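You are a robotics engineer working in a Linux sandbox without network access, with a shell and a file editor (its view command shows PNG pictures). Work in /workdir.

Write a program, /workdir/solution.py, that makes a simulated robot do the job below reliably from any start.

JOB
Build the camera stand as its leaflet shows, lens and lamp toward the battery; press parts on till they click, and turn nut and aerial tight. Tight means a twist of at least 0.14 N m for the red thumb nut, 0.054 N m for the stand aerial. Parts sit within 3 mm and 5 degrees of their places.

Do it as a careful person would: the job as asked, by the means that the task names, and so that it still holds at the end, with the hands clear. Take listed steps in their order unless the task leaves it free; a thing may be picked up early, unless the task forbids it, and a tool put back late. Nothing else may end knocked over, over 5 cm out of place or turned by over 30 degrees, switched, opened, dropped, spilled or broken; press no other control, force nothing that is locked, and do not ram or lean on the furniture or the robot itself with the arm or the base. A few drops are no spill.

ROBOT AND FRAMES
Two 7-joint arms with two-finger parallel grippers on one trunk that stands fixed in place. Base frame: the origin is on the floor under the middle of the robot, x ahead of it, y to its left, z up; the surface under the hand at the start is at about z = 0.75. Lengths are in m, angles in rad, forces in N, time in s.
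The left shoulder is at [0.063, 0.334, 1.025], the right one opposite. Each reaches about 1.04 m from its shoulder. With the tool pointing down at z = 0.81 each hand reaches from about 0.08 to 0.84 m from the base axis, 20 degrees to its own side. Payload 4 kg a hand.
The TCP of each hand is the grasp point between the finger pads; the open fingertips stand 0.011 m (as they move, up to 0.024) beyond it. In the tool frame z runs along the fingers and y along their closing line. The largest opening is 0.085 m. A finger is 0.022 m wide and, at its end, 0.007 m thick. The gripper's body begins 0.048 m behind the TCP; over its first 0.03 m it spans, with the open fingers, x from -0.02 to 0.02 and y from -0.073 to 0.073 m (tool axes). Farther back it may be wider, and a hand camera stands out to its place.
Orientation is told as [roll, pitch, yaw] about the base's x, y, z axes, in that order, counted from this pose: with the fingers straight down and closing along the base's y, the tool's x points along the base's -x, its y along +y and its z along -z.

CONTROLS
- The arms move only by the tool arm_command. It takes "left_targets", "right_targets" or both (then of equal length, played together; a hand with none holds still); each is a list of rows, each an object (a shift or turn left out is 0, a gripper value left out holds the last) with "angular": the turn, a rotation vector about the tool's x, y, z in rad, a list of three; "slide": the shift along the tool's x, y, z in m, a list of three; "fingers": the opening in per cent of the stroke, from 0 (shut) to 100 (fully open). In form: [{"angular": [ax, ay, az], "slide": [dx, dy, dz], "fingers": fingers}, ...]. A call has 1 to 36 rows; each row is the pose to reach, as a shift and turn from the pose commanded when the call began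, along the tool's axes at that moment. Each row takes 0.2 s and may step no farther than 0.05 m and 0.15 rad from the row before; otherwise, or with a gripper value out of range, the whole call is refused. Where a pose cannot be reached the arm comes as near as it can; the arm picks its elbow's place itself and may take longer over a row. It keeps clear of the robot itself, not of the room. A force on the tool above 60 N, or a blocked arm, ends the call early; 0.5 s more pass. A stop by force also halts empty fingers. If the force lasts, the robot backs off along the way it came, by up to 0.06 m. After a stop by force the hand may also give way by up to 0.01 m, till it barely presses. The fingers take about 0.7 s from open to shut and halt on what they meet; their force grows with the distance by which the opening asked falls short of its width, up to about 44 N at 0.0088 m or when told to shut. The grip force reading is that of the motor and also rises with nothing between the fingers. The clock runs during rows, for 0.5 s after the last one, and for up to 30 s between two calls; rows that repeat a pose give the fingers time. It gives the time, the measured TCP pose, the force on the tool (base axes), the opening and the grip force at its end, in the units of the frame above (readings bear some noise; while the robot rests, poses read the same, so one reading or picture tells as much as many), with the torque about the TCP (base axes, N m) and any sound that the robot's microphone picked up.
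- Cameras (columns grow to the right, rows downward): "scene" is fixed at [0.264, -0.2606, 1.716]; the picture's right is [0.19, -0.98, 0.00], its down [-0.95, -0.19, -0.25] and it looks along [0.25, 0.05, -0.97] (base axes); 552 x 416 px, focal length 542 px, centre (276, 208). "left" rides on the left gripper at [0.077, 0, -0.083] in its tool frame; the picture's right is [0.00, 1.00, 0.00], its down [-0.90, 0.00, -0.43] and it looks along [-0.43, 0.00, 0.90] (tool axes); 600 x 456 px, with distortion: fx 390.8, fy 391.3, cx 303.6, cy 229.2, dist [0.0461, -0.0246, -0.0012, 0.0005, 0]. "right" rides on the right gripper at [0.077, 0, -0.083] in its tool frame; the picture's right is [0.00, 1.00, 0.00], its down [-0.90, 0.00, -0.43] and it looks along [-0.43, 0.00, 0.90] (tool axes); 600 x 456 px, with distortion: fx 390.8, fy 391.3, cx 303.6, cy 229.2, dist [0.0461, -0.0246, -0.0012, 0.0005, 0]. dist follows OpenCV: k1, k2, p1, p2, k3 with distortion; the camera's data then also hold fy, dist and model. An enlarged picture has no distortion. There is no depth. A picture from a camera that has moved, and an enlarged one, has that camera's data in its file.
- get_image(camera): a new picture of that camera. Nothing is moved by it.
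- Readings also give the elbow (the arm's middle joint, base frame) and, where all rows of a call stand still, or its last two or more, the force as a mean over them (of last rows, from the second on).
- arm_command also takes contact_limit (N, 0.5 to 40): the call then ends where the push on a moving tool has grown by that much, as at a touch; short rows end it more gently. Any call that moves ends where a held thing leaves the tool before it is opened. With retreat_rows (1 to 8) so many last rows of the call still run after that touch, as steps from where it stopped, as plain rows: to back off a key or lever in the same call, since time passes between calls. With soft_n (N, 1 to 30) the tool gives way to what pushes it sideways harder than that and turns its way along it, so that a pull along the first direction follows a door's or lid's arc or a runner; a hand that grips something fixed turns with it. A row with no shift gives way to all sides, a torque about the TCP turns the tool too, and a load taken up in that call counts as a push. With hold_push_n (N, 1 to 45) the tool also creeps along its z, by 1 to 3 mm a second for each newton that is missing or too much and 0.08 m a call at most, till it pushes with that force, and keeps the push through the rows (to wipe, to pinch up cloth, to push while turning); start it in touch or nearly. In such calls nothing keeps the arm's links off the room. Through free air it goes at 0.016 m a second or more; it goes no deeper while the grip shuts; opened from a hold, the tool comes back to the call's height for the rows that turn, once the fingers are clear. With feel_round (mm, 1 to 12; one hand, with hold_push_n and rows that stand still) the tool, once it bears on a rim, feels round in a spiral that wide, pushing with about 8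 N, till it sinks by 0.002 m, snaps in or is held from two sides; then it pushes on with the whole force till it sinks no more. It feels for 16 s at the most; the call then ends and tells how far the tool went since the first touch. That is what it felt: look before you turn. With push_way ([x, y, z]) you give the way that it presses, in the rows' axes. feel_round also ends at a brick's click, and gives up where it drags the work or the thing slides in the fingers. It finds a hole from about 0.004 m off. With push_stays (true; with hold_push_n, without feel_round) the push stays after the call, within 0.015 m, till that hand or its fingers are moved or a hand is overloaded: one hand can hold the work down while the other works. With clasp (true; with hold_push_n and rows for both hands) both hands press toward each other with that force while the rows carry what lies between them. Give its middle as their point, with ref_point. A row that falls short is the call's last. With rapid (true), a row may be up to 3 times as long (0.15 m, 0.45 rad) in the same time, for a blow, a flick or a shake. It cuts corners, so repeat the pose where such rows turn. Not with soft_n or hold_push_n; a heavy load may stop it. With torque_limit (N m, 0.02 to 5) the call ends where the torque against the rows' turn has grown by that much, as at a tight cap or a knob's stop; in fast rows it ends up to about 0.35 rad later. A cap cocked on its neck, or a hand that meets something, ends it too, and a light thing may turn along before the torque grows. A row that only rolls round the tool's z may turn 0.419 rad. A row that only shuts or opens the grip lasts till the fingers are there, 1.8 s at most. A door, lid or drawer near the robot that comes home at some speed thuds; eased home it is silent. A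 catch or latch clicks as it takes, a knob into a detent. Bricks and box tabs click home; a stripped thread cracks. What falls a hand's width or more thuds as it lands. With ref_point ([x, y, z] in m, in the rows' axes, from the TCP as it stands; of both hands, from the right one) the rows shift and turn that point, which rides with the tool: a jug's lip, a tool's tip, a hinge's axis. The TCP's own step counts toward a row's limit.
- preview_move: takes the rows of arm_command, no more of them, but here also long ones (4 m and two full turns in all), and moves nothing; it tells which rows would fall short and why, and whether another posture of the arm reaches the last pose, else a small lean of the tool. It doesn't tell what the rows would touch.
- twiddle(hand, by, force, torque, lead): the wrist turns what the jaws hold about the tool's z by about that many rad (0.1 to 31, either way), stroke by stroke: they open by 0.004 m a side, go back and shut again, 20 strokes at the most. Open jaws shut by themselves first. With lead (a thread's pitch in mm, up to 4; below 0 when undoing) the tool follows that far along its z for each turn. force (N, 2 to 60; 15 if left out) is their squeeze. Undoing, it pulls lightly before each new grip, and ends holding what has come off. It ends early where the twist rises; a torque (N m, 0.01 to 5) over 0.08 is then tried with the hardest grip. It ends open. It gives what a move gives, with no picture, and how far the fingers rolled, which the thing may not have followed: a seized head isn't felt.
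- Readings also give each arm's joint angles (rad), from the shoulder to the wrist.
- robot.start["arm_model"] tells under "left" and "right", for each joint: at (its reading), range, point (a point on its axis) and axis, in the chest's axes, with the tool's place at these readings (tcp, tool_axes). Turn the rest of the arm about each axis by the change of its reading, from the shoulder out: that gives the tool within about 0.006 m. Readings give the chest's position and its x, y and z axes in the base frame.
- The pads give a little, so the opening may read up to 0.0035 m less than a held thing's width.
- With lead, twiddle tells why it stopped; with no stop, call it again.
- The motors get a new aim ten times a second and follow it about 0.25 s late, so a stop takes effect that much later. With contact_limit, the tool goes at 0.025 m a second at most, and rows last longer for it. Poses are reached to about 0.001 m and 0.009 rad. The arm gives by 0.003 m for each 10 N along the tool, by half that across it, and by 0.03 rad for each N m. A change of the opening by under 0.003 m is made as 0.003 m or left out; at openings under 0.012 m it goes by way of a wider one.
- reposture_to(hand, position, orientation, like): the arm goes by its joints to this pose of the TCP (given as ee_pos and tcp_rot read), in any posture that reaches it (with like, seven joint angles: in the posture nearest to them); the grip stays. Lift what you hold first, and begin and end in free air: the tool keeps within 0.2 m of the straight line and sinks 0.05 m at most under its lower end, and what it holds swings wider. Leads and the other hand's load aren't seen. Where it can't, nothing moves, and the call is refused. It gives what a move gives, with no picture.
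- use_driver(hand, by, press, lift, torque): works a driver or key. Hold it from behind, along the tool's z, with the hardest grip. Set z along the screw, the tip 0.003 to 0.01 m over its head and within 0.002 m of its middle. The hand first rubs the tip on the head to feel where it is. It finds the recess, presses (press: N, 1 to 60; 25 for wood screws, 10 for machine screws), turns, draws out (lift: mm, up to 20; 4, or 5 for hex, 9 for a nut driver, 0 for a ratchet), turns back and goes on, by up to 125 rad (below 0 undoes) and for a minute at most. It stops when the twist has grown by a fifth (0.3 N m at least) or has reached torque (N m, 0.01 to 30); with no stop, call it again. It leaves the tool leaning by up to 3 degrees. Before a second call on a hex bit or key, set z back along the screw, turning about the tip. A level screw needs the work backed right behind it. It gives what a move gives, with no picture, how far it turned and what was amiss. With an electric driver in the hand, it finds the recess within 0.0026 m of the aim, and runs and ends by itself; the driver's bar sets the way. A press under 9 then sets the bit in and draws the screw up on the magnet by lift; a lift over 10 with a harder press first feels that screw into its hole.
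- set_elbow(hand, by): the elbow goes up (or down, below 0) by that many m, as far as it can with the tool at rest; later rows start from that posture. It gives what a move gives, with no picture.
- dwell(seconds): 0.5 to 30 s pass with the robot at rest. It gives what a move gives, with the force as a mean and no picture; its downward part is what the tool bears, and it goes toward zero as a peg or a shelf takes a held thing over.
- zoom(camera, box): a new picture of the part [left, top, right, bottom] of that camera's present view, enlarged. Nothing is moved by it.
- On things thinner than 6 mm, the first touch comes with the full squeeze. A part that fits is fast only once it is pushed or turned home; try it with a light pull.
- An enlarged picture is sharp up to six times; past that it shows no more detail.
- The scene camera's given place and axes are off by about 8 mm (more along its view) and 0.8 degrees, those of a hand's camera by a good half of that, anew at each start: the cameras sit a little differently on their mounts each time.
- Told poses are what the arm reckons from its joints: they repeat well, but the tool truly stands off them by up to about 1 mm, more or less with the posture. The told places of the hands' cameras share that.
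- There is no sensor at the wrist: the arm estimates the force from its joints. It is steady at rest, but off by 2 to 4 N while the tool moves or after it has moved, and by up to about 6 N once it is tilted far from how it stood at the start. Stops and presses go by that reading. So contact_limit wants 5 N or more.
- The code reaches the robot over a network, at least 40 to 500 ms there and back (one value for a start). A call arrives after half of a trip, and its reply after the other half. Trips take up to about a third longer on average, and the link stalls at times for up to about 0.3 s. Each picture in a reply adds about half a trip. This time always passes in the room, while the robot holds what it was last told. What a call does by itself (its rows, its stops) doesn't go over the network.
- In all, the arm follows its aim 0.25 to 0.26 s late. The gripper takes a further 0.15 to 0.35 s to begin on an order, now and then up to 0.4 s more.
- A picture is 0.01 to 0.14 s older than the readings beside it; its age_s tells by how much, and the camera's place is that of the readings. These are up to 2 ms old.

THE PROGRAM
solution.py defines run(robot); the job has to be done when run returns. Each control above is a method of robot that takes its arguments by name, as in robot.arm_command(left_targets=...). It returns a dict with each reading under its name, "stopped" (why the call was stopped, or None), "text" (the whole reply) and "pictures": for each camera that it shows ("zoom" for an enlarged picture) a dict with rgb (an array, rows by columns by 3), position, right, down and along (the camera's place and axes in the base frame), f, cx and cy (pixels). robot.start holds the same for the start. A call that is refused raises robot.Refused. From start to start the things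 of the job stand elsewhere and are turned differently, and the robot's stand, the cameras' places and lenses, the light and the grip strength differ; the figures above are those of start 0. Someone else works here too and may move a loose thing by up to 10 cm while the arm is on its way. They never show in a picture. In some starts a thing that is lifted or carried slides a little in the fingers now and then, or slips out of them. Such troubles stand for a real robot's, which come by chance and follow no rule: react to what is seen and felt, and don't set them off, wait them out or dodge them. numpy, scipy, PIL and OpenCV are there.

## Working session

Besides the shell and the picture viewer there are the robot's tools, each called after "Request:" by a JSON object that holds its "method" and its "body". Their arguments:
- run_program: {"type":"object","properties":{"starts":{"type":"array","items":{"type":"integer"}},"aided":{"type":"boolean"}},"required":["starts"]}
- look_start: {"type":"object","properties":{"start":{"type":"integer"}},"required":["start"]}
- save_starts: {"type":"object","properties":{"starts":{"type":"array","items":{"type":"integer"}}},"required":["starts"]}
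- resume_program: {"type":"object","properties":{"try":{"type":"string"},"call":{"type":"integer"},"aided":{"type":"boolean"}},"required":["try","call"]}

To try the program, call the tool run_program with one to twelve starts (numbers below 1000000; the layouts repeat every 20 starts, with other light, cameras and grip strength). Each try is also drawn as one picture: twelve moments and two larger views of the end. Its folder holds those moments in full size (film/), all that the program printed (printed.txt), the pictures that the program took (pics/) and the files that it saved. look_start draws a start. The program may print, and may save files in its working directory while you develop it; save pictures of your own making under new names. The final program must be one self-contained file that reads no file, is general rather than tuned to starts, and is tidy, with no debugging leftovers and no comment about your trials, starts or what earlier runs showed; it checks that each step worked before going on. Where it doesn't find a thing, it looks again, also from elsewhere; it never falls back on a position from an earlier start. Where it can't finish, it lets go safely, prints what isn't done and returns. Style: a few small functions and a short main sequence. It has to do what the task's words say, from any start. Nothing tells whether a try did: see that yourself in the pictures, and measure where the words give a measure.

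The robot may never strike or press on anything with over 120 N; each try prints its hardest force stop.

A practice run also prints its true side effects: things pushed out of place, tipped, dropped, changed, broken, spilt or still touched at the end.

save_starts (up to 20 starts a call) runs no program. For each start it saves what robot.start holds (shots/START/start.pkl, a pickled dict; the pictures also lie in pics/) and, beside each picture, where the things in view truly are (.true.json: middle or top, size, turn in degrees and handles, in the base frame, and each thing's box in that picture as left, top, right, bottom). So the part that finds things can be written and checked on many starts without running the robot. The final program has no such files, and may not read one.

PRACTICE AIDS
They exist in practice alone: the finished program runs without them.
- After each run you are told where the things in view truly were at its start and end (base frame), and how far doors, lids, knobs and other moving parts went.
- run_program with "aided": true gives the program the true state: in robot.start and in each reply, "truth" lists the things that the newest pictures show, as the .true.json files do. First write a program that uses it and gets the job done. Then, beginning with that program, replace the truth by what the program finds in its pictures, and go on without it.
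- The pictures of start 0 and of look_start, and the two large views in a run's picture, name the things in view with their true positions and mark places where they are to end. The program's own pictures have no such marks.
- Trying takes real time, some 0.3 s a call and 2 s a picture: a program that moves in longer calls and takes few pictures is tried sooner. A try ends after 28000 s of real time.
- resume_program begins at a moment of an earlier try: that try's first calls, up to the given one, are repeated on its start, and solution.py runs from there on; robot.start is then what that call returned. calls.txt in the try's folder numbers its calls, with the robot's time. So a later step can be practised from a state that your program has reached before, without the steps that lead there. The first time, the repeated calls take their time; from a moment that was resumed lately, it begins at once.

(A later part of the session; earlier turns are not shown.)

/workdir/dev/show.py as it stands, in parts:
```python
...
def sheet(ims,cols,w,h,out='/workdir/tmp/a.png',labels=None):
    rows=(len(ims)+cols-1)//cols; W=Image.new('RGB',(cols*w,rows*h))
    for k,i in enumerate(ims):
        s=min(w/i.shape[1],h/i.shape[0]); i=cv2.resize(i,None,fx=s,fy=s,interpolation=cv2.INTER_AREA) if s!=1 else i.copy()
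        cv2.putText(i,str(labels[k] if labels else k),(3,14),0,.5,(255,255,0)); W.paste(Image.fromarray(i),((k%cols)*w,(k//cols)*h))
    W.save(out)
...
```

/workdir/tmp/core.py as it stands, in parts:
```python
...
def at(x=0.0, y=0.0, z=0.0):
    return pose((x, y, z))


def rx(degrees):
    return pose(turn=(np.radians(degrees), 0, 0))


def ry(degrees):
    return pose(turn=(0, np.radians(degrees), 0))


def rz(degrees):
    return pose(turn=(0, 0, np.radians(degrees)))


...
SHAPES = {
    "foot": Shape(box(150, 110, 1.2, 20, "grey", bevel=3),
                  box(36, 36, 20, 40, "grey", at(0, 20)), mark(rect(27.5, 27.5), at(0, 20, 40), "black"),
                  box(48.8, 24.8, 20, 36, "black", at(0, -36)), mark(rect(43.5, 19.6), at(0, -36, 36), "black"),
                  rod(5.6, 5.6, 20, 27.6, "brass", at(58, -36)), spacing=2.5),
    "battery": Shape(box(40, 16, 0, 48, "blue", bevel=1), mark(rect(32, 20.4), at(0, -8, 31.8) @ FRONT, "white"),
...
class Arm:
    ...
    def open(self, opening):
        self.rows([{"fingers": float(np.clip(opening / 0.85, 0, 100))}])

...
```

Request:
{"method": "run_program", "body": {"starts": [1,2,5,6,7,8,9,10,11,12,14,15], "aided": true}}

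```text
start 1: the program ran to its end; ended at 43 s after 25 calls; force stops 0; side effects: none; picture: runs/027_start1/film.png
truly, at the start (base frame, m): stand foot middle [0.585, -0.55, 0.77], turned 84.0 degrees; stand bridge middle [0.559, -0.273, 0.759], turned -156.0 degrees; lamp filter middle [0.615, -0.075, 0.781], turned 0.0 degrees; stand battery middle [0.442, -0.411, 0.758], turned 55.0 degrees; stand aerial middle [0.555, -0.075, 0.791], turned -90.0 degrees; stand column middle [0.52, -0.36, 0.805], turned -88.0 degrees; red thumb nut middle [0.611, -0.169, 0.757], turned -53.0 degrees; stand camera middle [0.29, -0.143, 0.768], turned 98.0 degrees; stand lamp middle [0.401, -0.152, 0.766], turned -8.0 degrees; plug-in microphone middle [0.597, -0.021, 0.758], turned -56.0 degrees; cell spacer middle [0.605, 0.35, 0.755], turned 0.0 degrees; battery cell middle [0.69, 0.28, 0.786], turned -90.0 degrees; battery cell middle [0.69, 0.248, 0.786], turned -90.0 degrees; pack base middle [0.565, 0.2, 0.8], turned -90.0 degrees; pack cover middle [0.48, 0.2, 0.754], turned -90.0 degrees; battery cell middle [0.69, 0.216, 0.786], turned -90.0 degrees
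truly, at the end (base frame, m): stand foot middle [0.585, -0.55, 0.77], turned 84.0 degrees; stand bridge middle [0.559, -0.273, 0.759], turned -156.0 degrees; lamp filter middle [0.615, -0.075, 0.781], turned 0.0 degrees; stand battery middle [0.442, -0.411, 0.758], turned 55.0 degrees; stand aerial middle [0.555, -0.075, 0.791], turned -90.0 degrees; stand column middle [0.52, -0.36, 0.805], turned -88.0 degrees; red thumb nut middle [0.611, -0.169, 0.757], turned -53.0 degrees; stand camera middle [0.29, -0.143, 0.768], turned 98.0 degrees; stand lamp middle [0.401, -0.152, 0.766], turned -8.0 degrees; plug-in microphone middle [0.597, -0.021, 0.758], turned -56.0 degrees; camera stand leaflet middle [0.772, -0.388, 0.883], turned -93.0 degrees; cell spacer middle [0.605, 0.35, 0.755], turned 0.0 degrees; pack cover middle [0.48, 0.2, 0.754], turned -90.0 degrees; pack base middle [0.565, 0.2, 0.8], turned -90.0 degrees
[ 0.6  0.4  1.3  1.5 -0.4  1.5 -2.5] [-0.1  0.1 -0.   1.7 -0.   1.4 -2.6]
 [ 340. -470. 1080.] [0.7 0.1] room 0.48 elbow [  46.1 -370.  1443.9] q7 -2.79 -2.46
 [ 585. -550. 1040.] [1.3 0.4] room -0.03 elbow [ 352.9 -337.1 1326. ] q7 -2.24 -2.62
skip 30 -0.042058803368496836
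skip 100 -0.09842490883449803
skip 170 -0.06913312326257406
skip 240 0.007269743602576

start 2: the program ran to its end; ended at 50 s after 33 calls; force stops 0; side effects: none; picture: runs/027_start2/film.png
truly, at the start (base frame, m): stand foot middle [0.616, -0.393, 0.77], turned -177.0 degrees; stand bridge middle [0.581, -0.569, 0.759], turned -88.0 degrees; lamp filter middle [0.615, -0.175, 0.781], turned 0.0 degrees; stand battery middle [0.335, -0.441, 0.758], turned 37.0 degrees; stand aerial middle [0.555, -0.175, 0.791], turned -90.0 degrees; stand column middle [0.712, -0.488, 0.805], turned -74.0 degrees; red thumb nut middle [0.466, -0.246, 0.757], turned -1.0 degrees; stand camera middle [0.688, -0.122, 0.768], turned 46.0 degrees; stand lamp middle [0.346, -0.266, 0.766], turned -85.0 degrees; plug-in microphone middle [0.436, -0.466, 0.758], turned -39.0 degrees; thumb nut middle [0.46, -0.05, 0.757], turned -90.0 degrees; pack cover middle [0.48, 0.1, 0.754], turned -90.0 degrees; pack base middle [0.565, 0.1, 0.8], turned -90.0 degrees; contact board middle [0.605, -0.05, 0.754], turned 0.0 degrees; battery cell middle [0.69, 0.019, 0.786], turned -90.0 degrees; battery cell middle [0.69, 0.052, 0.786], turned -90.0 degrees
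truly, at the end (base frame, m): stand foot middle [0.616, -0.393, 0.77], turned -177.0 degrees; stand bridge middle [0.581, -0.569, 0.759], turned -88.0 degrees; lamp filter middle [0.615, -0.175, 0.781], turned 0.0 degrees; stand battery middle [0.335, -0.441, 0.758], turned 37.0 degrees; stand aerial middle [0.555, -0.175, 0.791], turned -90.0 degrees; stand column middle [0.712, -0.488, 0.805], turned -74.0 degrees; red thumb nut middle [0.466, -0.246, 0.757], turned -1.0 degrees; stand camera middle [0.688, -0.122, 0.768], turned 46.0 degrees; stand lamp middle [0.346, -0.266, 0.766], turned -85.0 degrees; plug-in microphone middle [0.436, -0.466, 0.758], turned -39.0 degrees; camera stand leaflet middle [0.852, -0.411, 0.883], turned -92.0 degrees; contact board middle [0.605, -0.05, 0.754], turned 0.0 degrees; thumb nut middle [0.46, -0.05, 0.757], turned -90.0 degrees; battery cell middle [0.69, 0.019, 0.786], turned -90.0 degrees; cell spacer middle [0.605, 0.25, 0.755], turned 0.0 degrees
[-0.2  0.4  0.5  1.2 -0.2  1.5 -2.4] [ 0.9  0.2  1.2  1.7 -0.2  1.4 -2.4]

start 5: the program ran to its end; ended at 43 s after 33 calls; force stops 0; side effects: none; picture: runs/027_start5/film.png
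truly, at the start (base frame, m): stand foot middle [0.525, -0.266, 0.77], turned -85.0 degrees; stand bridge middle [0.565, -0.562, 0.759], turned 4.0 degrees; lamp filter middle [0.615, -0.075, 0.781], turned 0.0 degrees; stand battery middle [0.483, -0.442, 0.758], turned -30.0 degrees; stand aerial middle [0.555, -0.075, 0.791], turned -90.0 degrees; stand column middle [0.529, -0.379, 0.805], turned -99.0 degrees; red thumb nut middle [0.658, -0.336, 0.757], turned 29.0 degrees; stand camera middle [0.689, -0.183, 0.768], turned -126.0 degrees; stand lamp middle [0.392, -0.472, 0.766], turned 25.0 degrees; plug-in microphone middle [0.66, -0.017, 0.759], turned -44.0 degrees; thumb nut middle [0.46, 0.05, 0.757], turned -90.0 degrees; contact board middle [0.605, 0.05, 0.754], turned 0.0 degrees; battery cell middle [0.69, 0.119, 0.786], turned -90.0 degrees; battery cell middle [0.69, 0.152, 0.786], turned -90.0 degrees; pack base middle [0.565, 0.2, 0.8], turned -90.0 degrees; battery cell middle [0.69, 0.184, 0.786], turned -90.0 degrees
truly, at the end (base frame, m): stand foot middle [0.525, -0.266, 0.77], turned -85.0 degrees; stand bridge middle [0.565, -0.562, 0.759], turned 4.0 degrees; lamp filter middle [0.615, -0.075, 0.781], turned 0.0 degrees; stand battery middle [0.483, -0.442, 0.758], turned -30.0 degrees; stand aerial middle [0.555, -0.075, 0.791], turned -90.0 degrees; stand column middle [0.529, -0.379, 0.805], turned -99.0 degrees; red thumb nut middle [0.658, -0.336, 0.757], turned 29.0 degrees; stand camera middle [0.689, -0.183, 0.768], turned -126.0 degrees; stand lamp middle [0.392, -0.472, 0.766], turned 25.0 degrees; plug-in microphone middle [0.66, -0.017, 0.759], turned -44.0 degrees; camera stand leaflet middle [0.842, -0.348, 0.883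], turned -90.0 degrees; thumb nut middle [0.46, 0.05, 0.757], turned -90.0 degrees; contact board middle [0.605, 0.05, 0.754], turned 0.0 degrees; pack cover middle [0.48, 0.2, 0.754], turned -90.0 degrees; battery cell middle [0.69, 0.119, 0.786], turned -90.0 degrees; pack base middle [0.565, 0.2, 0.8], turned -90.0 degrees
[-0.   0.1  0.5  1.7 -0.   1.4 -2.7] [ 0.9  0.2  1.2  1.7 -0.2  1.4 -2.4]
 [ 528.7 -256.7  925. ] [0.6 0.4] room 0.5 elbow [ 285.  -398.1 1374.1] q7 0.68 1.03

start 6: the program ran to its end; ended at 52 s after 33 calls; force stops 0; side effects: none; picture: runs/027_start6/film.png
truly, at the start (base frame, m): stand foot middle [0.525, -0.29, 0.77], turned -90.0 degrees; stand bridge middle [0.626, -0.149, 0.759], turned 27.0 degrees; lamp filter middle [0.615, -0.075, 0.781], turned 0.0 degrees; stand battery middle [0.401, -0.275, 0.758], turned -44.0 degrees; stand aerial middle [0.555, -0.075, 0.791], turned -90.0 degrees; stand column middle [0.55, -0.451, 0.805], turned -94.0 degrees; red thumb nut middle [0.639, -0.476, 0.757], turned 131.0 degrees; stand camera middle [0.308, -0.256, 0.768], turned 173.0 degrees; stand lamp middle [0.454, -0.41, 0.766], turned 93.0 degrees; plug-in microphone middle [0.611, -0.352, 0.758], turned -121.0 degrees; thumb nut middle [0.46, 0.05, 0.757], turned -90.0 degrees; pack cover middle [0.48, 0.2, 0.754], turned -90.0 degrees; contact board middle [0.605, 0.05, 0.754], turned 0.0 degrees; pack base middle [0.565, 0.2, 0.8], turned -90.0 degrees
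truly, at the end (base frame, m): stand foot middle [0.525, -0.29, 0.77], turned -90.0 degrees; stand bridge middle [0.626, -0.149, 0.759], turned 27.0 degrees; lamp filter middle [0.615, -0.075, 0.781], turned 0.0 degrees; stand battery middle [0.401, -0.275, 0.758], turned -44.0 degrees; stand aerial middle [0.555, -0.075, 0.791], turned -90.0 degrees; stand column middle [0.55, -0.451, 0.805], turned -94.0 degrees; red thumb nut middle [0.639, -0.476, 0.757], turned 131.0 degrees; stand camera middle [0.308, -0.256, 0.768], turned 173.0 degrees; stand lamp middle [0.454, -0.41, 0.766], turned 93.0 degrees; plug-in microphone middle [0.611, -0.352, 0.758], turned -121.0 degrees; camera stand leaflet middle [0.838, -0.249, 0.883], turned -96.0 degrees; thumb nut middle [0.46, 0.05, 0.757], turned -90.0 degrees; contact board middle [0.605, 0.05, 0.754], turned 0.0 degrees; cell spacer middle [0.605, 0.35, 0.755], turned 0.0 degrees; pack cover middle [0.48, 0.2, 0.754], turned -90.0 degrees; pack base middle [0.565, 0.2, 0.8], turned -90.0 degrees
[-0.   0.1  0.5  1.7 -0.   1.4 -2.6] [ 0.9  0.2  1.2  1.7 -0.2  1.4 -2.4]
 [ 600. -120. 1080.] [2.  0.3] room 0.34 elbow [ 325.  -263.8 1345. ] q7 -0.11 -0.03
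 [ 529.2 -280.9  925. ] [0.1 0.5] room 0.5 elbow [ 276.  -401.9 1379.1] q7 0.7 1.03

start 7: the program ran to its end; ended at 43 s after 33 calls; force stops 0; side effects: none; picture: runs/027_start7/film.png
truly, at the start (base frame, m): stand foot middle [0.537, -0.359, 0.77], turned 96.0 degrees; stand bridge middle [0.393, -0.219, 0.759], turned 116.0 degrees; lamp filter middle [0.615, -0.075, 0.781], turned 0.0 degrees; stand battery middle [0.389, -0.491, 0.758], turned -93.0 degrees; stand aerial middle [0.555, -0.075, 0.791], turned -90.0 degrees; stand column middle [0.672, -0.358, 0.805], turned -62.0 degrees; red thumb nut middle [0.568, -0.156, 0.757], turned 118.0 degrees; stand camera middle [0.338, -0.406, 0.768], turned -130.0 degrees; stand lamp middle [0.66, -0.477, 0.766], turned 27.0 degrees; plug-in microphone middle [0.534, -0.201, 0.759], turned -72.0 degrees; thumb nut middle [0.46, 0.05, 0.757], turned -90.0 degrees; contact board middle [0.605, 0.05, 0.754], turned 0.0 degrees; battery cell middle [0.69, 0.119, 0.786], turned -90.0 degrees; battery cell middle [0.69, 0.152, 0.786], turned -90.0 degrees; pack base middle [0.565, 0.2, 0.8], turned -90.0 degrees; battery cell middle [0.69, 0.184, 0.786], turned -90.0 degrees
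truly, at the end (base frame, m): stand foot middle [0.537, -0.359, 0.77], turned 96.0 degrees; stand bridge middle [0.393, -0.219, 0.759], turned 116.0 degrees; lamp filter middle [0.615, -0.075, 0.781], turned 0.0 degrees; stand battery middle [0.389, -0.491, 0.758], turned -93.0 degrees; stand aerial middle [0.555, -0.075, 0.791], turned -90.0 degrees; stand column middle [0.672, -0.358, 0.805], turned -62.0 degrees; red thumb nut middle [0.568, -0.156, 0.757], turned 118.0 degrees; stand camera middle [0.338, -0.406, 0.768], turned -130.0 degrees; stand lamp middle [0.66, -0.477, 0.766], turned 27.0 degrees; plug-in microphone middle [0.534, -0.201, 0.759], turned -72.0 degrees; camera stand leaflet middle [0.855, -0.291, 0.883], turned -92.0 degrees; cell spacer middle [0.605, 0.35, 0.755], turned 0.0 degrees; pack cover middle [0.48, 0.2, 0.754], turned -90.0 degrees; contact board middle [0.605, 0.05, 0.754], turned 0.0 degrees; thumb nut middle [0.46, 0.05, 0.757], turned -90.0 degrees; pack base middle [0.565, 0.2, 0.8], turned -90.0 degrees
[ 0.   0.3  0.7  1.4 -0.2  1.5 -2.4] [ 0.9  0.2  1.2  1.7 -0.2  1.4 -2.4]

start 8: the program ran to its end; ended at 46 s after 33 calls; force stops 0; side effects: none; picture: runs/027_start8/film.png
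truly, at the start (base frame, m): stand foot middle [0.366, -0.348, 0.77], turned 114.0 degrees; stand bridge middle [0.647, -0.073, 0.759], turned -168.0 degrees; lamp filter middle [0.615, -0.125, 0.781], turned 0.0 degrees; stand battery middle [0.667, -0.42, 0.758], turned -14.0 degrees; stand aerial middle [0.555, -0.125, 0.791], turned -90.0 degrees; stand column middle [0.682, -0.331, 0.805], turned -107.0 degrees; red thumb nut middle [0.575, -0.478, 0.757], turned 16.0 degrees; stand camera middle [0.55, -0.286, 0.768], turned 158.0 degrees; stand lamp middle [0.498, -0.496, 0.766], turned -174.0 degrees; plug-in microphone middle [0.392, -0.227, 0.758], turned 154.0 degrees; thumb nut middle [0.46, 0.0, 0.757], turned -90.0 degrees; pack cover middle [0.48, 0.15, 0.754], turned -90.0 degrees; contact board middle [0.605, 0.0, 0.754], turned 0.0 degrees; pack base middle [0.565, 0.15, 0.8], turned -90.0 degrees; battery cell middle [0.69, 0.069, 0.786], turned -90.0 degrees; battery cell middle [0.69, 0.102, 0.786], turned -90.0 degrees
truly, at the end (base frame, m): stand foot middle [0.366, -0.348, 0.77], turned 114.0 degrees; stand bridge middle [0.647, -0.073, 0.759], turned -168.0 degrees; lamp filter middle [0.615, -0.125, 0.781], turned 0.0 degrees; stand battery middle [0.667, -0.42, 0.758], turned -14.0 degrees; stand aerial middle [0.555, -0.125, 0.791], turned -90.0 degrees; stand column middle [0.682, -0.331, 0.805], turned -107.0 degrees; red thumb nut middle [0.575, -0.478, 0.757], turned 16.0 degrees; stand camera middle [0.55, -0.286, 0.768], turned 158.0 degrees; stand lamp middle [0.498, -0.496, 0.766], turned -174.0 degrees; plug-in microphone middle [0.392, -0.227, 0.758], turned 154.0 degrees; thumb nut middle [0.46, 0.0, 0.757], turned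 -90.0 degrees; cell spacer middle [0.605, 0.3, 0.755], turned 0.0 degrees; contact board middle [0.605, 0.0, 0.754], turned 0.0 degrees; camera stand leaflet middle [0.82, -0.355, 0.883], turned -89.0 degrees
[-0.3  0.   0.3  1.7 -0.   1.4 -2.5] [ 0.9  0.2  1.2  1.7 -0.2  1.4 -2.4]
 [ 480. -270. 1080.] [0.3 0.2] room 0.43 elbow [ 170.1 -310.  1430.1] q7 -2.82 -2.48

start 9: the program ran to its end; ended at 49 s after 33 calls; force stops 0; side effects: none; picture: runs/027_start9/film.png
truly, at the start (base frame, m): stand foot middle [0.475, -0.292, 0.77], turned 167.0 degrees; stand bridge middle [0.556, -0.443, 0.759], turned 169.0 degrees; lamp filter middle [0.615, -0.125, 0.781], turned 0.0 degrees; stand battery middle [0.426, -0.578, 0.758], turned 171.0 degrees; stand aerial middle [0.555, -0.125, 0.791], turned -90.0 degrees; stand column middle [0.605, -0.506, 0.805], turned -119.0 degrees; red thumb nut middle [0.645, -0.382, 0.757], turned 9.0 degrees; stand camera middle [0.442, -0.075, 0.768], turned 154.0 degrees; stand lamp middle [0.365, -0.437, 0.766], turned -124.0 degrees; plug-in microphone middle [0.661, -0.074, 0.758], turned 121.0 degrees; cell spacer middle [0.605, 0.3, 0.755], turned 0.0 degrees; battery cell middle [0.69, 0.231, 0.786], turned -90.0 degrees; battery cell middle [0.69, 0.198, 0.786], turned -90.0 degrees; pack base middle [0.565, 0.15, 0.8], turned -90.0 degrees; pack cover middle [0.48, 0.15, 0.754], turned -90.0 degrees; battery cell middle [0.69, 0.166, 0.786], turned -90.0 degrees
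truly, at the end (base frame, m): stand foot middle [0.475, -0.292, 0.77], turned 167.0 degrees; stand bridge middle [0.556, -0.443, 0.759], turned 169.0 degrees; lamp filter middle [0.615, -0.125, 0.781], turned 0.0 degrees; stand battery middle [0.426, -0.578, 0.758], turned 171.0 degrees; stand aerial middle [0.555, -0.125, 0.791], turned -90.0 degrees; stand column middle [0.605, -0.506, 0.805], turned -119.0 degrees; red thumb nut middle [0.645, -0.382, 0.757], turned 9.0 degrees; stand camera middle [0.442, -0.075, 0.768], turned 154.0 degrees; stand lamp middle [0.365, -0.437, 0.766], turned -124.0 degrees; plug-in microphone middle [0.661, -0.074, 0.758], turned 121.0 degrees; thumb nut middle [0.46, 0.0, 0.757], turned -90.0 degrees; contact board middle [0.605, 0.0, 0.754], turned 0.0 degrees; camera stand leaflet middle [0.826, -0.434, 0.883], turned -90.0 degrees; cell spacer middle [0.605, 0.3, 0.755], turned 0.0 degrees
[-0.4  0.5  0.4  1.2 -0.2  1.5 -2.3] [ 0.9  0.2  1.2  1.7 -0.2  1.4 -2.4]
 [ 480. -270. 1080.] [1.2 0.2] room 0.43 elbow [ 170.8 -302.9 1430. ] q7 -2.79 -2.48
 [ 479.1 -282.9  925. ] [0.4 0.4] room 0.5 elbow [ 243.  -420.  1392.9] q7 0.66 1.03

start 10: the program ran to its end; ended at 48 s after 33 calls; force stops 0; side effects: none; picture: runs/027_start10/film.png
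truly, at the start (base frame, m): stand foot middle [0.53, -0.294, 0.77], turned -87.0 degrees; stand bridge middle [0.634, -0.286, 0.759], turned 100.0 degrees; lamp filter middle [0.615, -0.075, 0.781], turned 0.0 degrees; stand battery middle [0.493, -0.147, 0.758], turned -92.0 degrees; stand aerial middle [0.555, -0.075, 0.791], turned -90.0 degrees; stand column middle [0.609, -0.411, 0.805], turned -122.0 degrees; red thumb nut middle [0.489, -0.421, 0.757], turned 53.0 degrees; stand camera middle [0.369, -0.001, 0.768], turned -94.0 degrees; stand lamp middle [0.694, -0.452, 0.766], turned -25.0 degrees; plug-in microphone middle [0.703, -0.249, 0.758], turned -17.0 degrees; thumb nut middle [0.46, 0.05, 0.757], turned -90.0 degrees; contact board middle [0.605, 0.05, 0.754], turned 0.0 degrees; pack cover middle [0.48, 0.2, 0.754], turned -90.0 degrees; pack base middle [0.565, 0.2, 0.8], turned -90.0 degrees; battery cell middle [0.69, 0.119, 0.786], turned -90.0 degrees; battery cell middle [0.69, 0.152, 0.786], turned -90.0 degrees
truly, at the end (base frame, m): stand foot middle [0.53, -0.294, 0.77], turned -87.0 degrees; stand bridge middle [0.634, -0.286, 0.759], turned 100.0 degrees; lamp filter middle [0.615, -0.075, 0.781], turned 0.0 degrees; stand battery middle [0.493, -0.147, 0.758], turned -92.0 degrees; stand aerial middle [0.555, -0.075, 0.791], turned -90.0 degrees; stand column middle [0.609, -0.411, 0.805], turned -122.0 degrees; red thumb nut middle [0.489, -0.421, 0.757], turned 53.0 degrees; stand camera middle [0.369, -0.001, 0.768], turned -94.0 degrees; stand lamp middle [0.694, -0.452, 0.766], turned -25.0 degrees; plug-in microphone middle [0.703, -0.249, 0.758], turned -17.0 degrees; camera stand leaflet middle [0.848, -0.296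, 0.883], turned -90.0 degrees; thumb nut middle [0.46, 0.05, 0.757], turned -90.0 degrees; contact board middle [0.605, 0.05, 0.754], turned 0.0 degrees; cell spacer middle [0.605, 0.35, 0.755], turned 0.0 degrees; pack cover middle [0.48, 0.2, 0.754], turned -90.0 degrees; pack base middle [0.565, 0.2, 0.8], turned -90.0 degrees
[-0.1  0.4  0.6  1.3 -0.2  1.5 -2.4] [ 0.9  0.2  1.2  1.7 -0.2  1.4 -2.4]

start 11: the program ran to its end; ended at 48 s after 33 calls; force stops 0; side effects: none; picture: runs/027_start11/film.png
truly, at the start (base frame, m): stand foot middle [0.638, -0.3, 0.77], turned 7.0 degrees; stand bridge middle [0.402, -0.28, 0.759], turned -89.0 degrees; lamp filter middle [0.615, -0.075, 0.781], turned 0.0 degrees; stand battery middle [0.703, -0.42, 0.758], turned -158.0 degrees; stand aerial middle [0.555, -0.075, 0.791], turned -90.0 degrees; stand column middle [0.618, -0.436, 0.805], turned -88.0 degrees; red thumb nut middle [0.687, -0.149, 0.757], turned 65.0 degrees; stand camera middle [0.5, -0.158, 0.768], turned 128.0 degrees; stand lamp middle [0.451, -0.465, 0.766], turned 171.0 degrees; plug-in microphone middle [0.649, -0.212, 0.759], turned 154.0 degrees; thumb nut middle [0.46, 0.05, 0.757], turned -90.0 degrees; pack cover middle [0.48, 0.2, 0.754], turned -90.0 degrees; contact board middle [0.605, 0.05, 0.754], turned 0.0 degrees; pack base middle [0.565, 0.2, 0.8], turned -90.0 degrees; battery cell middle [0.69, 0.119, 0.786], turned -90.0 degrees; battery cell middle [0.69, 0.152, 0.786], turned -90.0 degrees
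truly, at the end (base frame, m): stand foot middle [0.638, -0.3, 0.77], turned 7.0 degrees; stand bridge middle [0.402, -0.28, 0.759], turned -89.0 degrees; lamp filter middle [0.615, -0.075, 0.781], turned 0.0 degrees; stand battery middle [0.703, -0.42, 0.758], turned -158.0 degrees; stand aerial middle [0.555, -0.075, 0.791], turned -90.0 degrees; stand column middle [0.618, -0.436, 0.805], turned -88.0 degrees; red thumb nut middle [0.687, -0.149, 0.757], turned 65.0 degrees; stand camera middle [0.5, -0.158, 0.768], turned 128.0 degrees; stand lamp middle [0.451, -0.465, 0.766], turned 171.0 degrees; plug-in microphone middle [0.649, -0.212, 0.759], turned 154.0 degrees; camera stand leaflet middle [0.858, -0.277, 0.883], turned -89.0 degrees; contact board middle [0.605, 0.05, 0.754], turned 0.0 degrees; cell spacer middle [0.605, 0.35, 0.755], turned 0.0 degrees; thumb nut middle [0.46, 0.05, 0.757], turned -90.0 degrees; pack cover middle [0.48, 0.2, 0.754], turned -90.0 degrees; battery cell middle [0.69, 0.119, 0.786], turned -90.0 degrees
[ 0.5  0.4  1.2  1.5 -0.3  1.5 -2.5] [ 0.9  0.2  1.3  1.7 -0.2  1.4 -2.4]
 [ 600. -120. 1080.] [2.1 0.3] room 0.35 elbow [ 307.1 -222.1 1348. ] q7 0.04 -0.03

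start 12: the program ran to its end; ended at 52 s after 33 calls; force stops 0; side effects: none; picture: runs/027_start12/film.png
truly, at the start (base frame, m): stand foot middle [0.455, -0.263, 0.77], turned -119.0 degrees; stand bridge middle [0.479, -0.56, 0.759], turned 12.0 degrees; lamp filter middle [0.615, -0.075, 0.781], turned 0.0 degrees; stand battery middle [0.504, -0.471, 0.758], turned 123.0 degrees; stand aerial middle [0.555, -0.075, 0.791], turned -90.0 degrees; stand column middle [0.61, -0.388, 0.805], turned -79.0 degrees; red thumb nut middle [0.37, -0.104, 0.757], turned 103.0 degrees; stand camera middle [0.402, 0.004, 0.768], turned 6.0 degrees; stand lamp middle [0.593, -0.159, 0.766], turned 53.0 degrees; plug-in microphone middle [0.632, -0.31, 0.758], turned -165.0 degrees; thumb nut middle [0.46, 0.05, 0.757], turned -90.0 degrees; contact board middle [0.605, 0.05, 0.754], turned 0.0 degrees; battery cell middle [0.69, 0.119, 0.786], turned -90.0 degrees; battery cell middle [0.69, 0.152, 0.786], turned -90.0 degrees; pack base middle [0.565, 0.2, 0.8], turned -90.0 degrees; battery cell middle [0.69, 0.184, 0.786], turned -90.0 degrees
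truly, at the end (base frame, m): stand foot middle [0.455, -0.263, 0.77], turned -119.0 degrees; stand bridge middle [0.479, -0.56, 0.759], turned 12.0 degrees; lamp filter middle [0.615, -0.075, 0.781], turned 0.0 degrees; stand battery middle [0.504, -0.471, 0.758], turned 123.0 degrees; stand aerial middle [0.555, -0.075, 0.791], turned -90.0 degrees; stand column middle [0.61, -0.388, 0.805], turned -79.0 degrees; red thumb nut middle [0.37, -0.104, 0.757], turned 103.0 degrees; stand camera middle [0.402, 0.004, 0.768], turned 6.0 degrees; stand lamp middle [0.593, -0.159, 0.766], turned 53.0 degrees; plug-in microphone middle [0.632, -0.31, 0.758], turned -165.0 degrees; thumb nut middle [0.46, 0.05, 0.757], turned -90.0 degrees; contact board middle [0.605, 0.05, 0.754], turned 0.0 degrees; camera stand leaflet middle [0.83, -0.323, 0.883], turned -94.0 degrees; cell spacer middle [0.605, 0.35, 0.755], turned 0.0 degrees; pack cover middle [0.48, 0.2, 0.754], turned -90.0 degrees; pack base middle [0.565, 0.2, 0.8], turned -90.0 degrees
[ 0.7  0.5  1.1  1.4 -0.4  1.6 -2.7] [-0.1  0.1 -0.   1.7  0.   1.4 -2.6]
 [ 458.5 -272.4  925. ] [0.8 0.3] room 0.5 elbow [ 199.  -229.7 1409.1] q7 -1.03 -1.37

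start 14: the program ran to its end; ended at 56 s after 33 calls; force stops 0; side effects: none; picture: runs/027_start14/film.png
truly, at the start (base frame, m): stand foot middle [0.521, -0.264, 0.77], turned -73.0 degrees; stand bridge middle [0.631, -0.347, 0.759], turned -88.0 degrees; lamp filter middle [0.615, -0.075, 0.781], turned 0.0 degrees; stand battery middle [0.409, -0.053, 0.758], turned 75.0 degrees; stand aerial middle [0.555, -0.075, 0.791], turned -90.0 degrees; stand column middle [0.612, -0.473, 0.805], turned -114.0 degrees; red thumb nut middle [0.362, -0.343, 0.757], turned 162.0 degrees; stand camera middle [0.526, -0.439, 0.768], turned 60.0 degrees; stand lamp middle [0.517, -0.521, 0.766], turned 12.0 degrees; plug-in microphone middle [0.493, -0.123, 0.758], turned -121.0 degrees; thumb nut middle [0.46, 0.05, 0.757], turned -90.0 degrees; contact board middle [0.605, 0.05, 0.754], turned 0.0 degrees; pack cover middle [0.48, 0.2, 0.754], turned -90.0 degrees; camera stand leaflet middle [0.781, -0.315, 0.883], turned -94.0 degrees; pack base middle [0.565, 0.2, 0.8], turned -90.0 degrees
truly, at the end (base frame, m): stand foot middle [0.521, -0.264, 0.77], turned -73.0 degrees; stand bridge middle [0.631, -0.347, 0.759], turned -88.0 degrees; lamp filter middle [0.615, -0.075, 0.781], turned 0.0 degrees; stand battery middle [0.409, -0.053, 0.758], turned 75.0 degrees; stand aerial middle [0.555, -0.075, 0.791], turned -90.0 degrees; stand column middle [0.612, -0.473, 0.805], turned -114.0 degrees; red thumb nut middle [0.362, -0.343, 0.757], turned 162.0 degrees; stand camera middle [0.526, -0.439, 0.768], turned 60.0 degrees; stand lamp middle [0.517, -0.521, 0.766], turned 12.0 degrees; plug-in microphone middle [0.493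, -0.123, 0.758], turned -121.0 degrees; camera stand leaflet middle [0.781, -0.315, 0.883], turned -94.0 degrees; thumb nut middle [0.46, 0.05, 0.757], turned -90.0 degrees; contact board middle [0.605, 0.05, 0.754], turned 0.0 degrees; cell spacer middle [0.605, 0.35, 0.755], turned 0.0 degrees; pack cover middle [0.48, 0.2, 0.754], turned -90.0 degrees; battery cell middle [0.69, 0.12, 0.786], turned -90.0 degrees
[ 0.5  0.3  1.1  1.5 -0.3  1.5 -2.6] [ 0.9  0.2  1.3  1.7 -0.2  1.4 -2.4]

start 15: the program ran to its end; ended at 58 s after 33 calls; force stops 0; side effects: none; picture: runs/027_start15/film.png
truly, at the start (base frame, m): stand foot middle [0.544, -0.291, 0.77], turned -94.0 degrees; stand bridge middle [0.635, -0.29, 0.759], turned -90.0 degrees; lamp filter middle [0.615, -0.075, 0.781], turned 0.0 degrees; stand battery middle [0.62, -0.476, 0.758], turned 179.0 degrees; stand aerial middle [0.555, -0.075, 0.791], turned -90.0 degrees; stand column middle [0.524, -0.488, 0.805], turned -79.0 degrees; red thumb nut middle [0.436, -0.252, 0.757], turned 172.0 degrees; stand camera middle [0.688, -0.081, 0.768], turned 161.0 degrees; stand lamp middle [0.695, -0.342, 0.766], turned 152.0 degrees; plug-in microphone middle [0.431, -0.15, 0.758], turned -87.0 degrees; thumb nut middle [0.46, 0.05, 0.757], turned -90.0 degrees; contact board middle [0.605, 0.05, 0.754], turned 0.0 degrees; battery cell middle [0.69, 0.119, 0.786], turned -90.0 degrees; battery cell middle [0.69, 0.152, 0.786], turned -90.0 degrees; pack base middle [0.565, 0.2, 0.8], turned -90.0 degrees; battery cell middle [0.69, 0.184, 0.786], turned -90.0 degrees
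truly, at the end (base frame, m): stand foot middle [0.544, -0.291, 0.77], turned -94.0 degrees; stand bridge middle [0.635, -0.29, 0.759], turned -90.0 degrees; lamp filter middle [0.615, -0.075, 0.781], turned 0.0 degrees; stand battery middle [0.62, -0.476, 0.758], turned 179.0 degrees; stand aerial middle [0.555, -0.075, 0.791], turned -90.0 degrees; stand column middle [0.524, -0.488, 0.805], turned -79.0 degrees; red thumb nut middle [0.436, -0.252, 0.757], turned 172.0 degrees; stand camera middle [0.688, -0.081, 0.768], turned 161.0 degrees; stand lamp middle [0.695, -0.342, 0.766], turned 152.0 degrees; plug-in microphone middle [0.431, -0.15, 0.758], turned -87.0 degrees; camera stand leaflet middle [0.839, -0.29, 0.883], turned -90.0 degrees; contact board middle [0.605, 0.05, 0.754], turned 0.0 degrees; thumb nut middle [0.46, 0.05, 0.757], turned -90.0 degrees; cell spacer middle [0.605, 0.35, 0.755], turned 0.0 degrees; pack cover middle [0.48, 0.2, 0.754], turned -90.0 degrees; pack base middle [0.565, 0.2, 0.8], turned -90.0 degrees
[ 0.3  0.2  0.9  1.6 -0.1  1.4 -2.6] [ 0.9  0.2  1.3  1.7 -0.2  1.4 -2.4]
```

Request:
{"method": "run_program", "body": {"starts": [16,17,18,19], "aided": true}}

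```text
start 16: the program ran to its end; ended at 42 s after 33 calls; force stops 0; side effects: none; picture: runs/028_start16/film.png
truly, at the start (base frame, m): stand foot middle [0.391, -0.453, 0.77], turned 161.0 degrees; stand bridge middle [0.347, -0.143, 0.759], turned -73.0 degrees; lamp filter middle [0.615, -0.075, 0.781], turned 0.0 degrees; stand battery middle [0.527, -0.312, 0.758], turned -178.0 degrees; stand aerial middle [0.555, -0.075, 0.791], turned -90.0 degrees; stand column middle [0.705, -0.41, 0.805], turned -73.0 degrees; red thumb nut middle [0.543, -0.145, 0.757], turned 151.0 degrees; stand camera middle [0.622, -0.161, 0.768], turned -12.0 degrees; stand lamp middle [0.501, -0.219, 0.766], turned -88.0 degrees; plug-in microphone middle [0.423, -0.166, 0.758], turned -67.0 degrees; thumb nut middle [0.46, 0.05, 0.757], turned -90.0 degrees; contact board middle [0.605, 0.05, 0.754], turned 0.0 degrees; battery cell middle [0.69, 0.119, 0.786], turned -90.0 degrees; battery cell middle [0.69, 0.152, 0.786], turned -90.0 degrees; pack base middle [0.565, 0.2, 0.8], turned -90.0 degrees; battery cell middle [0.69, 0.184, 0.786], turned -90.0 degrees
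truly, at the end (base frame, m): stand foot middle [0.391, -0.453, 0.77], turned 161.0 degrees; stand bridge middle [0.347, -0.143, 0.759], turned -73.0 degrees; lamp filter middle [0.615, -0.075, 0.781], turned 0.0 degrees; stand battery middle [0.527, -0.312, 0.758], turned -178.0 degrees; stand aerial middle [0.555, -0.075, 0.791], turned -90.0 degrees; stand column middle [0.705, -0.41, 0.805], turned -73.0 degrees; red thumb nut middle [0.543, -0.145, 0.757], turned 151.0 degrees; stand camera middle [0.622, -0.161, 0.768], turned -12.0 degrees; stand lamp middle [0.501, -0.219, 0.766], turned -88.0 degrees; plug-in microphone middle [0.423, -0.166, 0.758], turned -67.0 degrees; cell spacer middle [0.605, 0.35, 0.755], turned 0.0 degrees; pack cover middle [0.48, 0.2, 0.754], turned -90.0 degrees; pack base middle [0.565, 0.2, 0.8], turned -90.0 degrees
[-0.2  0.3  0.5  1.4 -0.2  1.5 -2.4] [ 0.9  0.2  1.2  1.7 -0.2  1.4 -2.4]

start 17: the program ran to its end; ended at 49 s after 33 calls; force stops 0; side effects: none; picture: runs/028_start17/film.png
truly, at the start (base frame, m): stand foot middle [0.478, -0.266, 0.77], turned -91.0 degrees; stand bridge middle [0.581, -0.317, 0.759], turned -87.0 degrees; lamp filter middle [0.615, -0.075, 0.781], turned 0.0 degrees; stand battery middle [0.687, -0.347, 0.758], turned -104.0 degrees; stand aerial middle [0.555, -0.075, 0.791], turned -90.0 degrees; stand column middle [0.588, -0.435, 0.805], turned -87.0 degrees; red thumb nut middle [0.641, -0.219, 0.757], turned 64.0 degrees; stand camera middle [0.379, -0.032, 0.768], turned -20.0 degrees; stand lamp middle [0.696, -0.126, 0.766], turned 71.0 degrees; plug-in microphone middle [0.587, -0.144, 0.758], turned -48.0 degrees; thumb nut middle [0.46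, 0.05, 0.757], turned -90.0 degrees; battery cell middle [0.69, 0.119, 0.786], turned -90.0 degrees; contact board middle [0.605, 0.05, 0.754], turned 0.0 degrees; battery cell middle [0.69, 0.152, 0.786], turned -90.0 degrees; pack base middle [0.565, 0.2, 0.8], turned -90.0 degrees; battery cell middle [0.69, 0.184, 0.786], turned -90.0 degrees
truly, at the end (base frame, m): stand foot middle [0.478, -0.266, 0.77], turned -91.0 degrees; stand bridge middle [0.581, -0.317, 0.759], turned -87.0 degrees; lamp filter middle [0.615, -0.075, 0.781], turned 0.0 degrees; stand battery middle [0.687, -0.347, 0.758], turned -104.0 degrees; stand aerial middle [0.555, -0.075, 0.791], turned -90.0 degrees; stand column middle [0.588, -0.435, 0.805], turned -87.0 degrees; red thumb nut middle [0.641, -0.219, 0.757], turned 64.0 degrees; stand camera middle [0.379, -0.032, 0.768], turned -20.0 degrees; stand lamp middle [0.696, -0.126, 0.766], turned 71.0 degrees; plug-in microphone middle [0.587, -0.144, 0.758], turned -48.0 degrees; thumb nut middle [0.46, 0.05, 0.757], turned -90.0 degrees; camera stand leaflet middle [0.848, -0.279, 0.883], turned -91.0 degrees; contact board middle [0.605, 0.05, 0.754], turned 0.0 degrees; cell spacer middle [0.605, 0.35, 0.755], turned 0.0 degrees; pack cover middle [0.48, 0.2, 0.754], turned -90.0 degrees; pack base middle [0.565, 0.2, 0.8], turned -90.0 degrees
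[ 0.7  0.5  1.5  1.5 -0.5  1.6 -2.4] [-0.1  0.1 -0.   1.7  0.   1.4 -2.6]
 [ 540. -470. 1080.] [0.9 0.3] room 0.48 elbow [ 311.9 -259.  1353.9] q7 -2.2 -2.53
 [ 540. -470. 1080.] [0.6 0.3] room 0.5 elbow [ 277.8 -293.1 1382.9] q7 -0.96 -1.29
 [ 520. -200. 1080.] [0.3 0.3] room 0.5 elbow [ 203.9 -192.9 1396.1] q7 -1.53 -1.86
 [ 481.3 -275.4  925. ] [0.3 0.3] room 0.5 elbow [ 219.  -226.9 1400.1] q7 -1.02 -1.37

start 18: the program ran to its end; ended at 45 s after 33 calls; force stops 0; side effects: none; picture: runs/028_start18/film.png
truly, at the start (base frame, m): stand foot middle [0.431, -0.33, 0.77], turned -112.0 degrees; stand bridge middle [0.497, -0.519, 0.759], turned -1.0 degrees; lamp filter middle [0.615, -0.075, 0.781], turned 0.0 degrees; stand battery middle [0.625, -0.412, 0.758], turned 77.0 degrees; stand aerial middle [0.555, -0.075, 0.791], turned -90.0 degrees; stand column middle [0.561, -0.337, 0.805], turned -56.0 degrees; red thumb nut middle [0.576, -0.212, 0.757], turned 19.0 degrees; stand camera middle [0.397, -0.142, 0.768], turned -104.0 degrees; stand lamp middle [0.662, -0.502, 0.766], turned 32.0 degrees; plug-in microphone middle [0.543, -0.018, 0.758], turned -69.0 degrees; thumb nut middle [0.46, 0.05, 0.757], turned -90.0 degrees; pack cover middle [0.48, 0.2, 0.754], turned -90.0 degrees; contact board middle [0.605, 0.05, 0.754], turned 0.0 degrees; pack base middle [0.565, 0.2, 0.8], turned -90.0 degrees; battery cell middle [0.69, 0.12, 0.786], turned -90.0 degrees; battery cell middle [0.69, 0.152, 0.786], turned -90.0 degrees
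truly, at the end (base frame, m): stand foot middle [0.431, -0.33, 0.77], turned -112.0 degrees; stand bridge middle [0.497, -0.519, 0.759], turned -1.0 degrees; lamp filter middle [0.615, -0.075, 0.781], turned 0.0 degrees; stand battery middle [0.625, -0.412, 0.758], turned 77.0 degrees; stand aerial middle [0.555, -0.075, 0.791], turned -90.0 degrees; stand column middle [0.561, -0.337, 0.805], turned -56.0 degrees; red thumb nut middle [0.576, -0.212, 0.757], turned 19.0 degrees; stand camera middle [0.397, -0.142, 0.768], turned -104.0 degrees; stand lamp middle [0.662, -0.502, 0.766], turned 32.0 degrees; plug-in microphone middle [0.543, -0.018, 0.758], turned -69.0 degrees; thumb nut middle [0.46, 0.05, 0.757], turned -90.0 degrees; camera stand leaflet middle [0.847, -0.334, 0.883], turned -91.0 degrees; cell spacer middle [0.605, 0.35, 0.755], turned 0.0 degrees; pack cover middle [0.48, 0.2, 0.754], turned -90.0 degrees; contact board middle [0.605, 0.05, 0.754], turned 0.0 degrees; pack base middle [0.565, 0.2, 0.8], turned -90.0 degrees
[ 0.   0.5  0.8  1.3 -0.3  1.5 -2.4] [ 0.9  0.2  1.2  1.7 -0.2  1.4 -2.4]

start 19: the program ran to its end; ended at 44 s after 33 calls; force stops 0; side effects: none; picture: runs/028_start19/film.png
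truly, at the start (base frame, m): stand foot middle [0.43, -0.251, 0.77], turned 24.0 degrees; stand bridge middle [0.659, -0.18, 0.759], turned -114.0 degrees; lamp filter middle [0.615, -0.075, 0.781], turned 0.0 degrees; stand battery middle [0.389, -0.096, 0.758], turned -167.0 degrees; stand aerial middle [0.555, -0.075, 0.791], turned -90.0 degrees; stand column middle [0.513, -0.467, 0.805], turned -128.0 degrees; red thumb nut middle [0.631, -0.01, 0.757], turned -151.0 degrees; stand camera middle [0.539, -0.392, 0.768], turned -86.0 degrees; stand lamp middle [0.674, -0.317, 0.766], turned -87.0 degrees; plug-in microphone middle [0.349, -0.066, 0.758], turned 148.0 degrees; thumb nut middle [0.46, 0.05, 0.757], turned -90.0 degrees; pack cover middle [0.48, 0.2, 0.754], turned -90.0 degrees; contact board middle [0.605, 0.05, 0.754], turned 0.0 degrees; pack base middle [0.565, 0.2, 0.8], turned -90.0 degrees; battery cell middle [0.69, 0.119, 0.786], turned -90.0 degrees; battery cell middle [0.69, 0.152, 0.786], turned -90.0 degrees
truly, at the end (base frame, m): stand foot middle [0.43, -0.251, 0.77], turned 24.0 degrees; stand bridge middle [0.659, -0.18, 0.759], turned -114.0 degrees; lamp filter middle [0.615, -0.075, 0.781], turned 0.0 degrees; stand battery middle [0.389, -0.096, 0.758], turned -167.0 degrees; stand aerial middle [0.555, -0.075, 0.791], turned -90.0 degrees; stand column middle [0.513, -0.467, 0.805], turned -128.0 degrees; red thumb nut middle [0.631, -0.01, 0.757], turned -151.0 degrees; stand camera middle [0.539, -0.392, 0.768], turned -86.0 degrees; stand lamp middle [0.674, -0.317, 0.766], turned -87.0 degrees; plug-in microphone middle [0.349, -0.066, 0.758], turned 148.0 degrees; thumb nut middle [0.46, 0.05, 0.757], turned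 -90.0 degrees; contact board middle [0.605, 0.05, 0.754], turned 0.0 degrees; cell spacer middle [0.605, 0.35, 0.755], turned 0.0 degrees; camera stand leaflet middle [0.846, -0.302, 0.883], turned -93.0 degrees; pack cover middle [0.48, 0.2, 0.754], turned -90.0 degrees; pack base middle [0.565, 0.2, 0.8], turned -90.0 degrees
[ 0.7  0.5  1.2  1.4 -0.4  1.5 -2.7] [-0.1  0.1 -0.   1.7  0.   1.4 -2.6]
 [ 433.9 -260.2  925. ] [0.9 0.3] room 0.5 elbow [ 180.1 -232.9 1416. ] q7 -1.04 -1.37
```

```bash
cd /workdir
cat > dev/data.py <<'EOF'
import sys,glob,pickle; sys.path.insert(0,'/workdir/dev')
from show import *
RUNS=['/workdir/runs/025_start0']+glob.glob('/workdir/runs/02[678]_start*')
RUNS=sorted(RUNS,key=lambda r:int(r.split('start')[1])%20)
NAMES={'foot':'stand foot','battery':'stand battery','aerial':'stand aerial','column':'stand column','bridge':'stand bridge','nut':'red thumb nut','camera':'stand camera','lamp':'stand lamp','filter':'lamp filter','microphone':'plug-in microphone'}
def load(i):
    d=pickle.load(open(RUNS[i]+'/survey.pkl','rb')); return d
def truepose(n,t):
    c=1000*np.array(t['centre']); T=at(*c)@rz(t['yaw'])
    if n in('battery','camera','lamp') and t['tilt']>45: T=T@rx(90)
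    if n=='microphone': T=T@rz(130.4)@ry(82)
    return T@at(*-SHAPES[n].middle*[1,1,1]) if n!='foot' else T@at(z=-20)
EOF
cat > tmp/v.py <<'EOF'
import sys; sys.path.insert(0,'dev')
from data import *
ims=[]
for i in range(20):
    d=load(i); ims.append(np.clip((d['leaf'][1]['rgb'][::-1,::-1]/255.)**.8*280,0,255).astype('u1'))
sheet(ims,5,390,297)
EOF
python3 tmp/v.py
```

```text
(no output)
```

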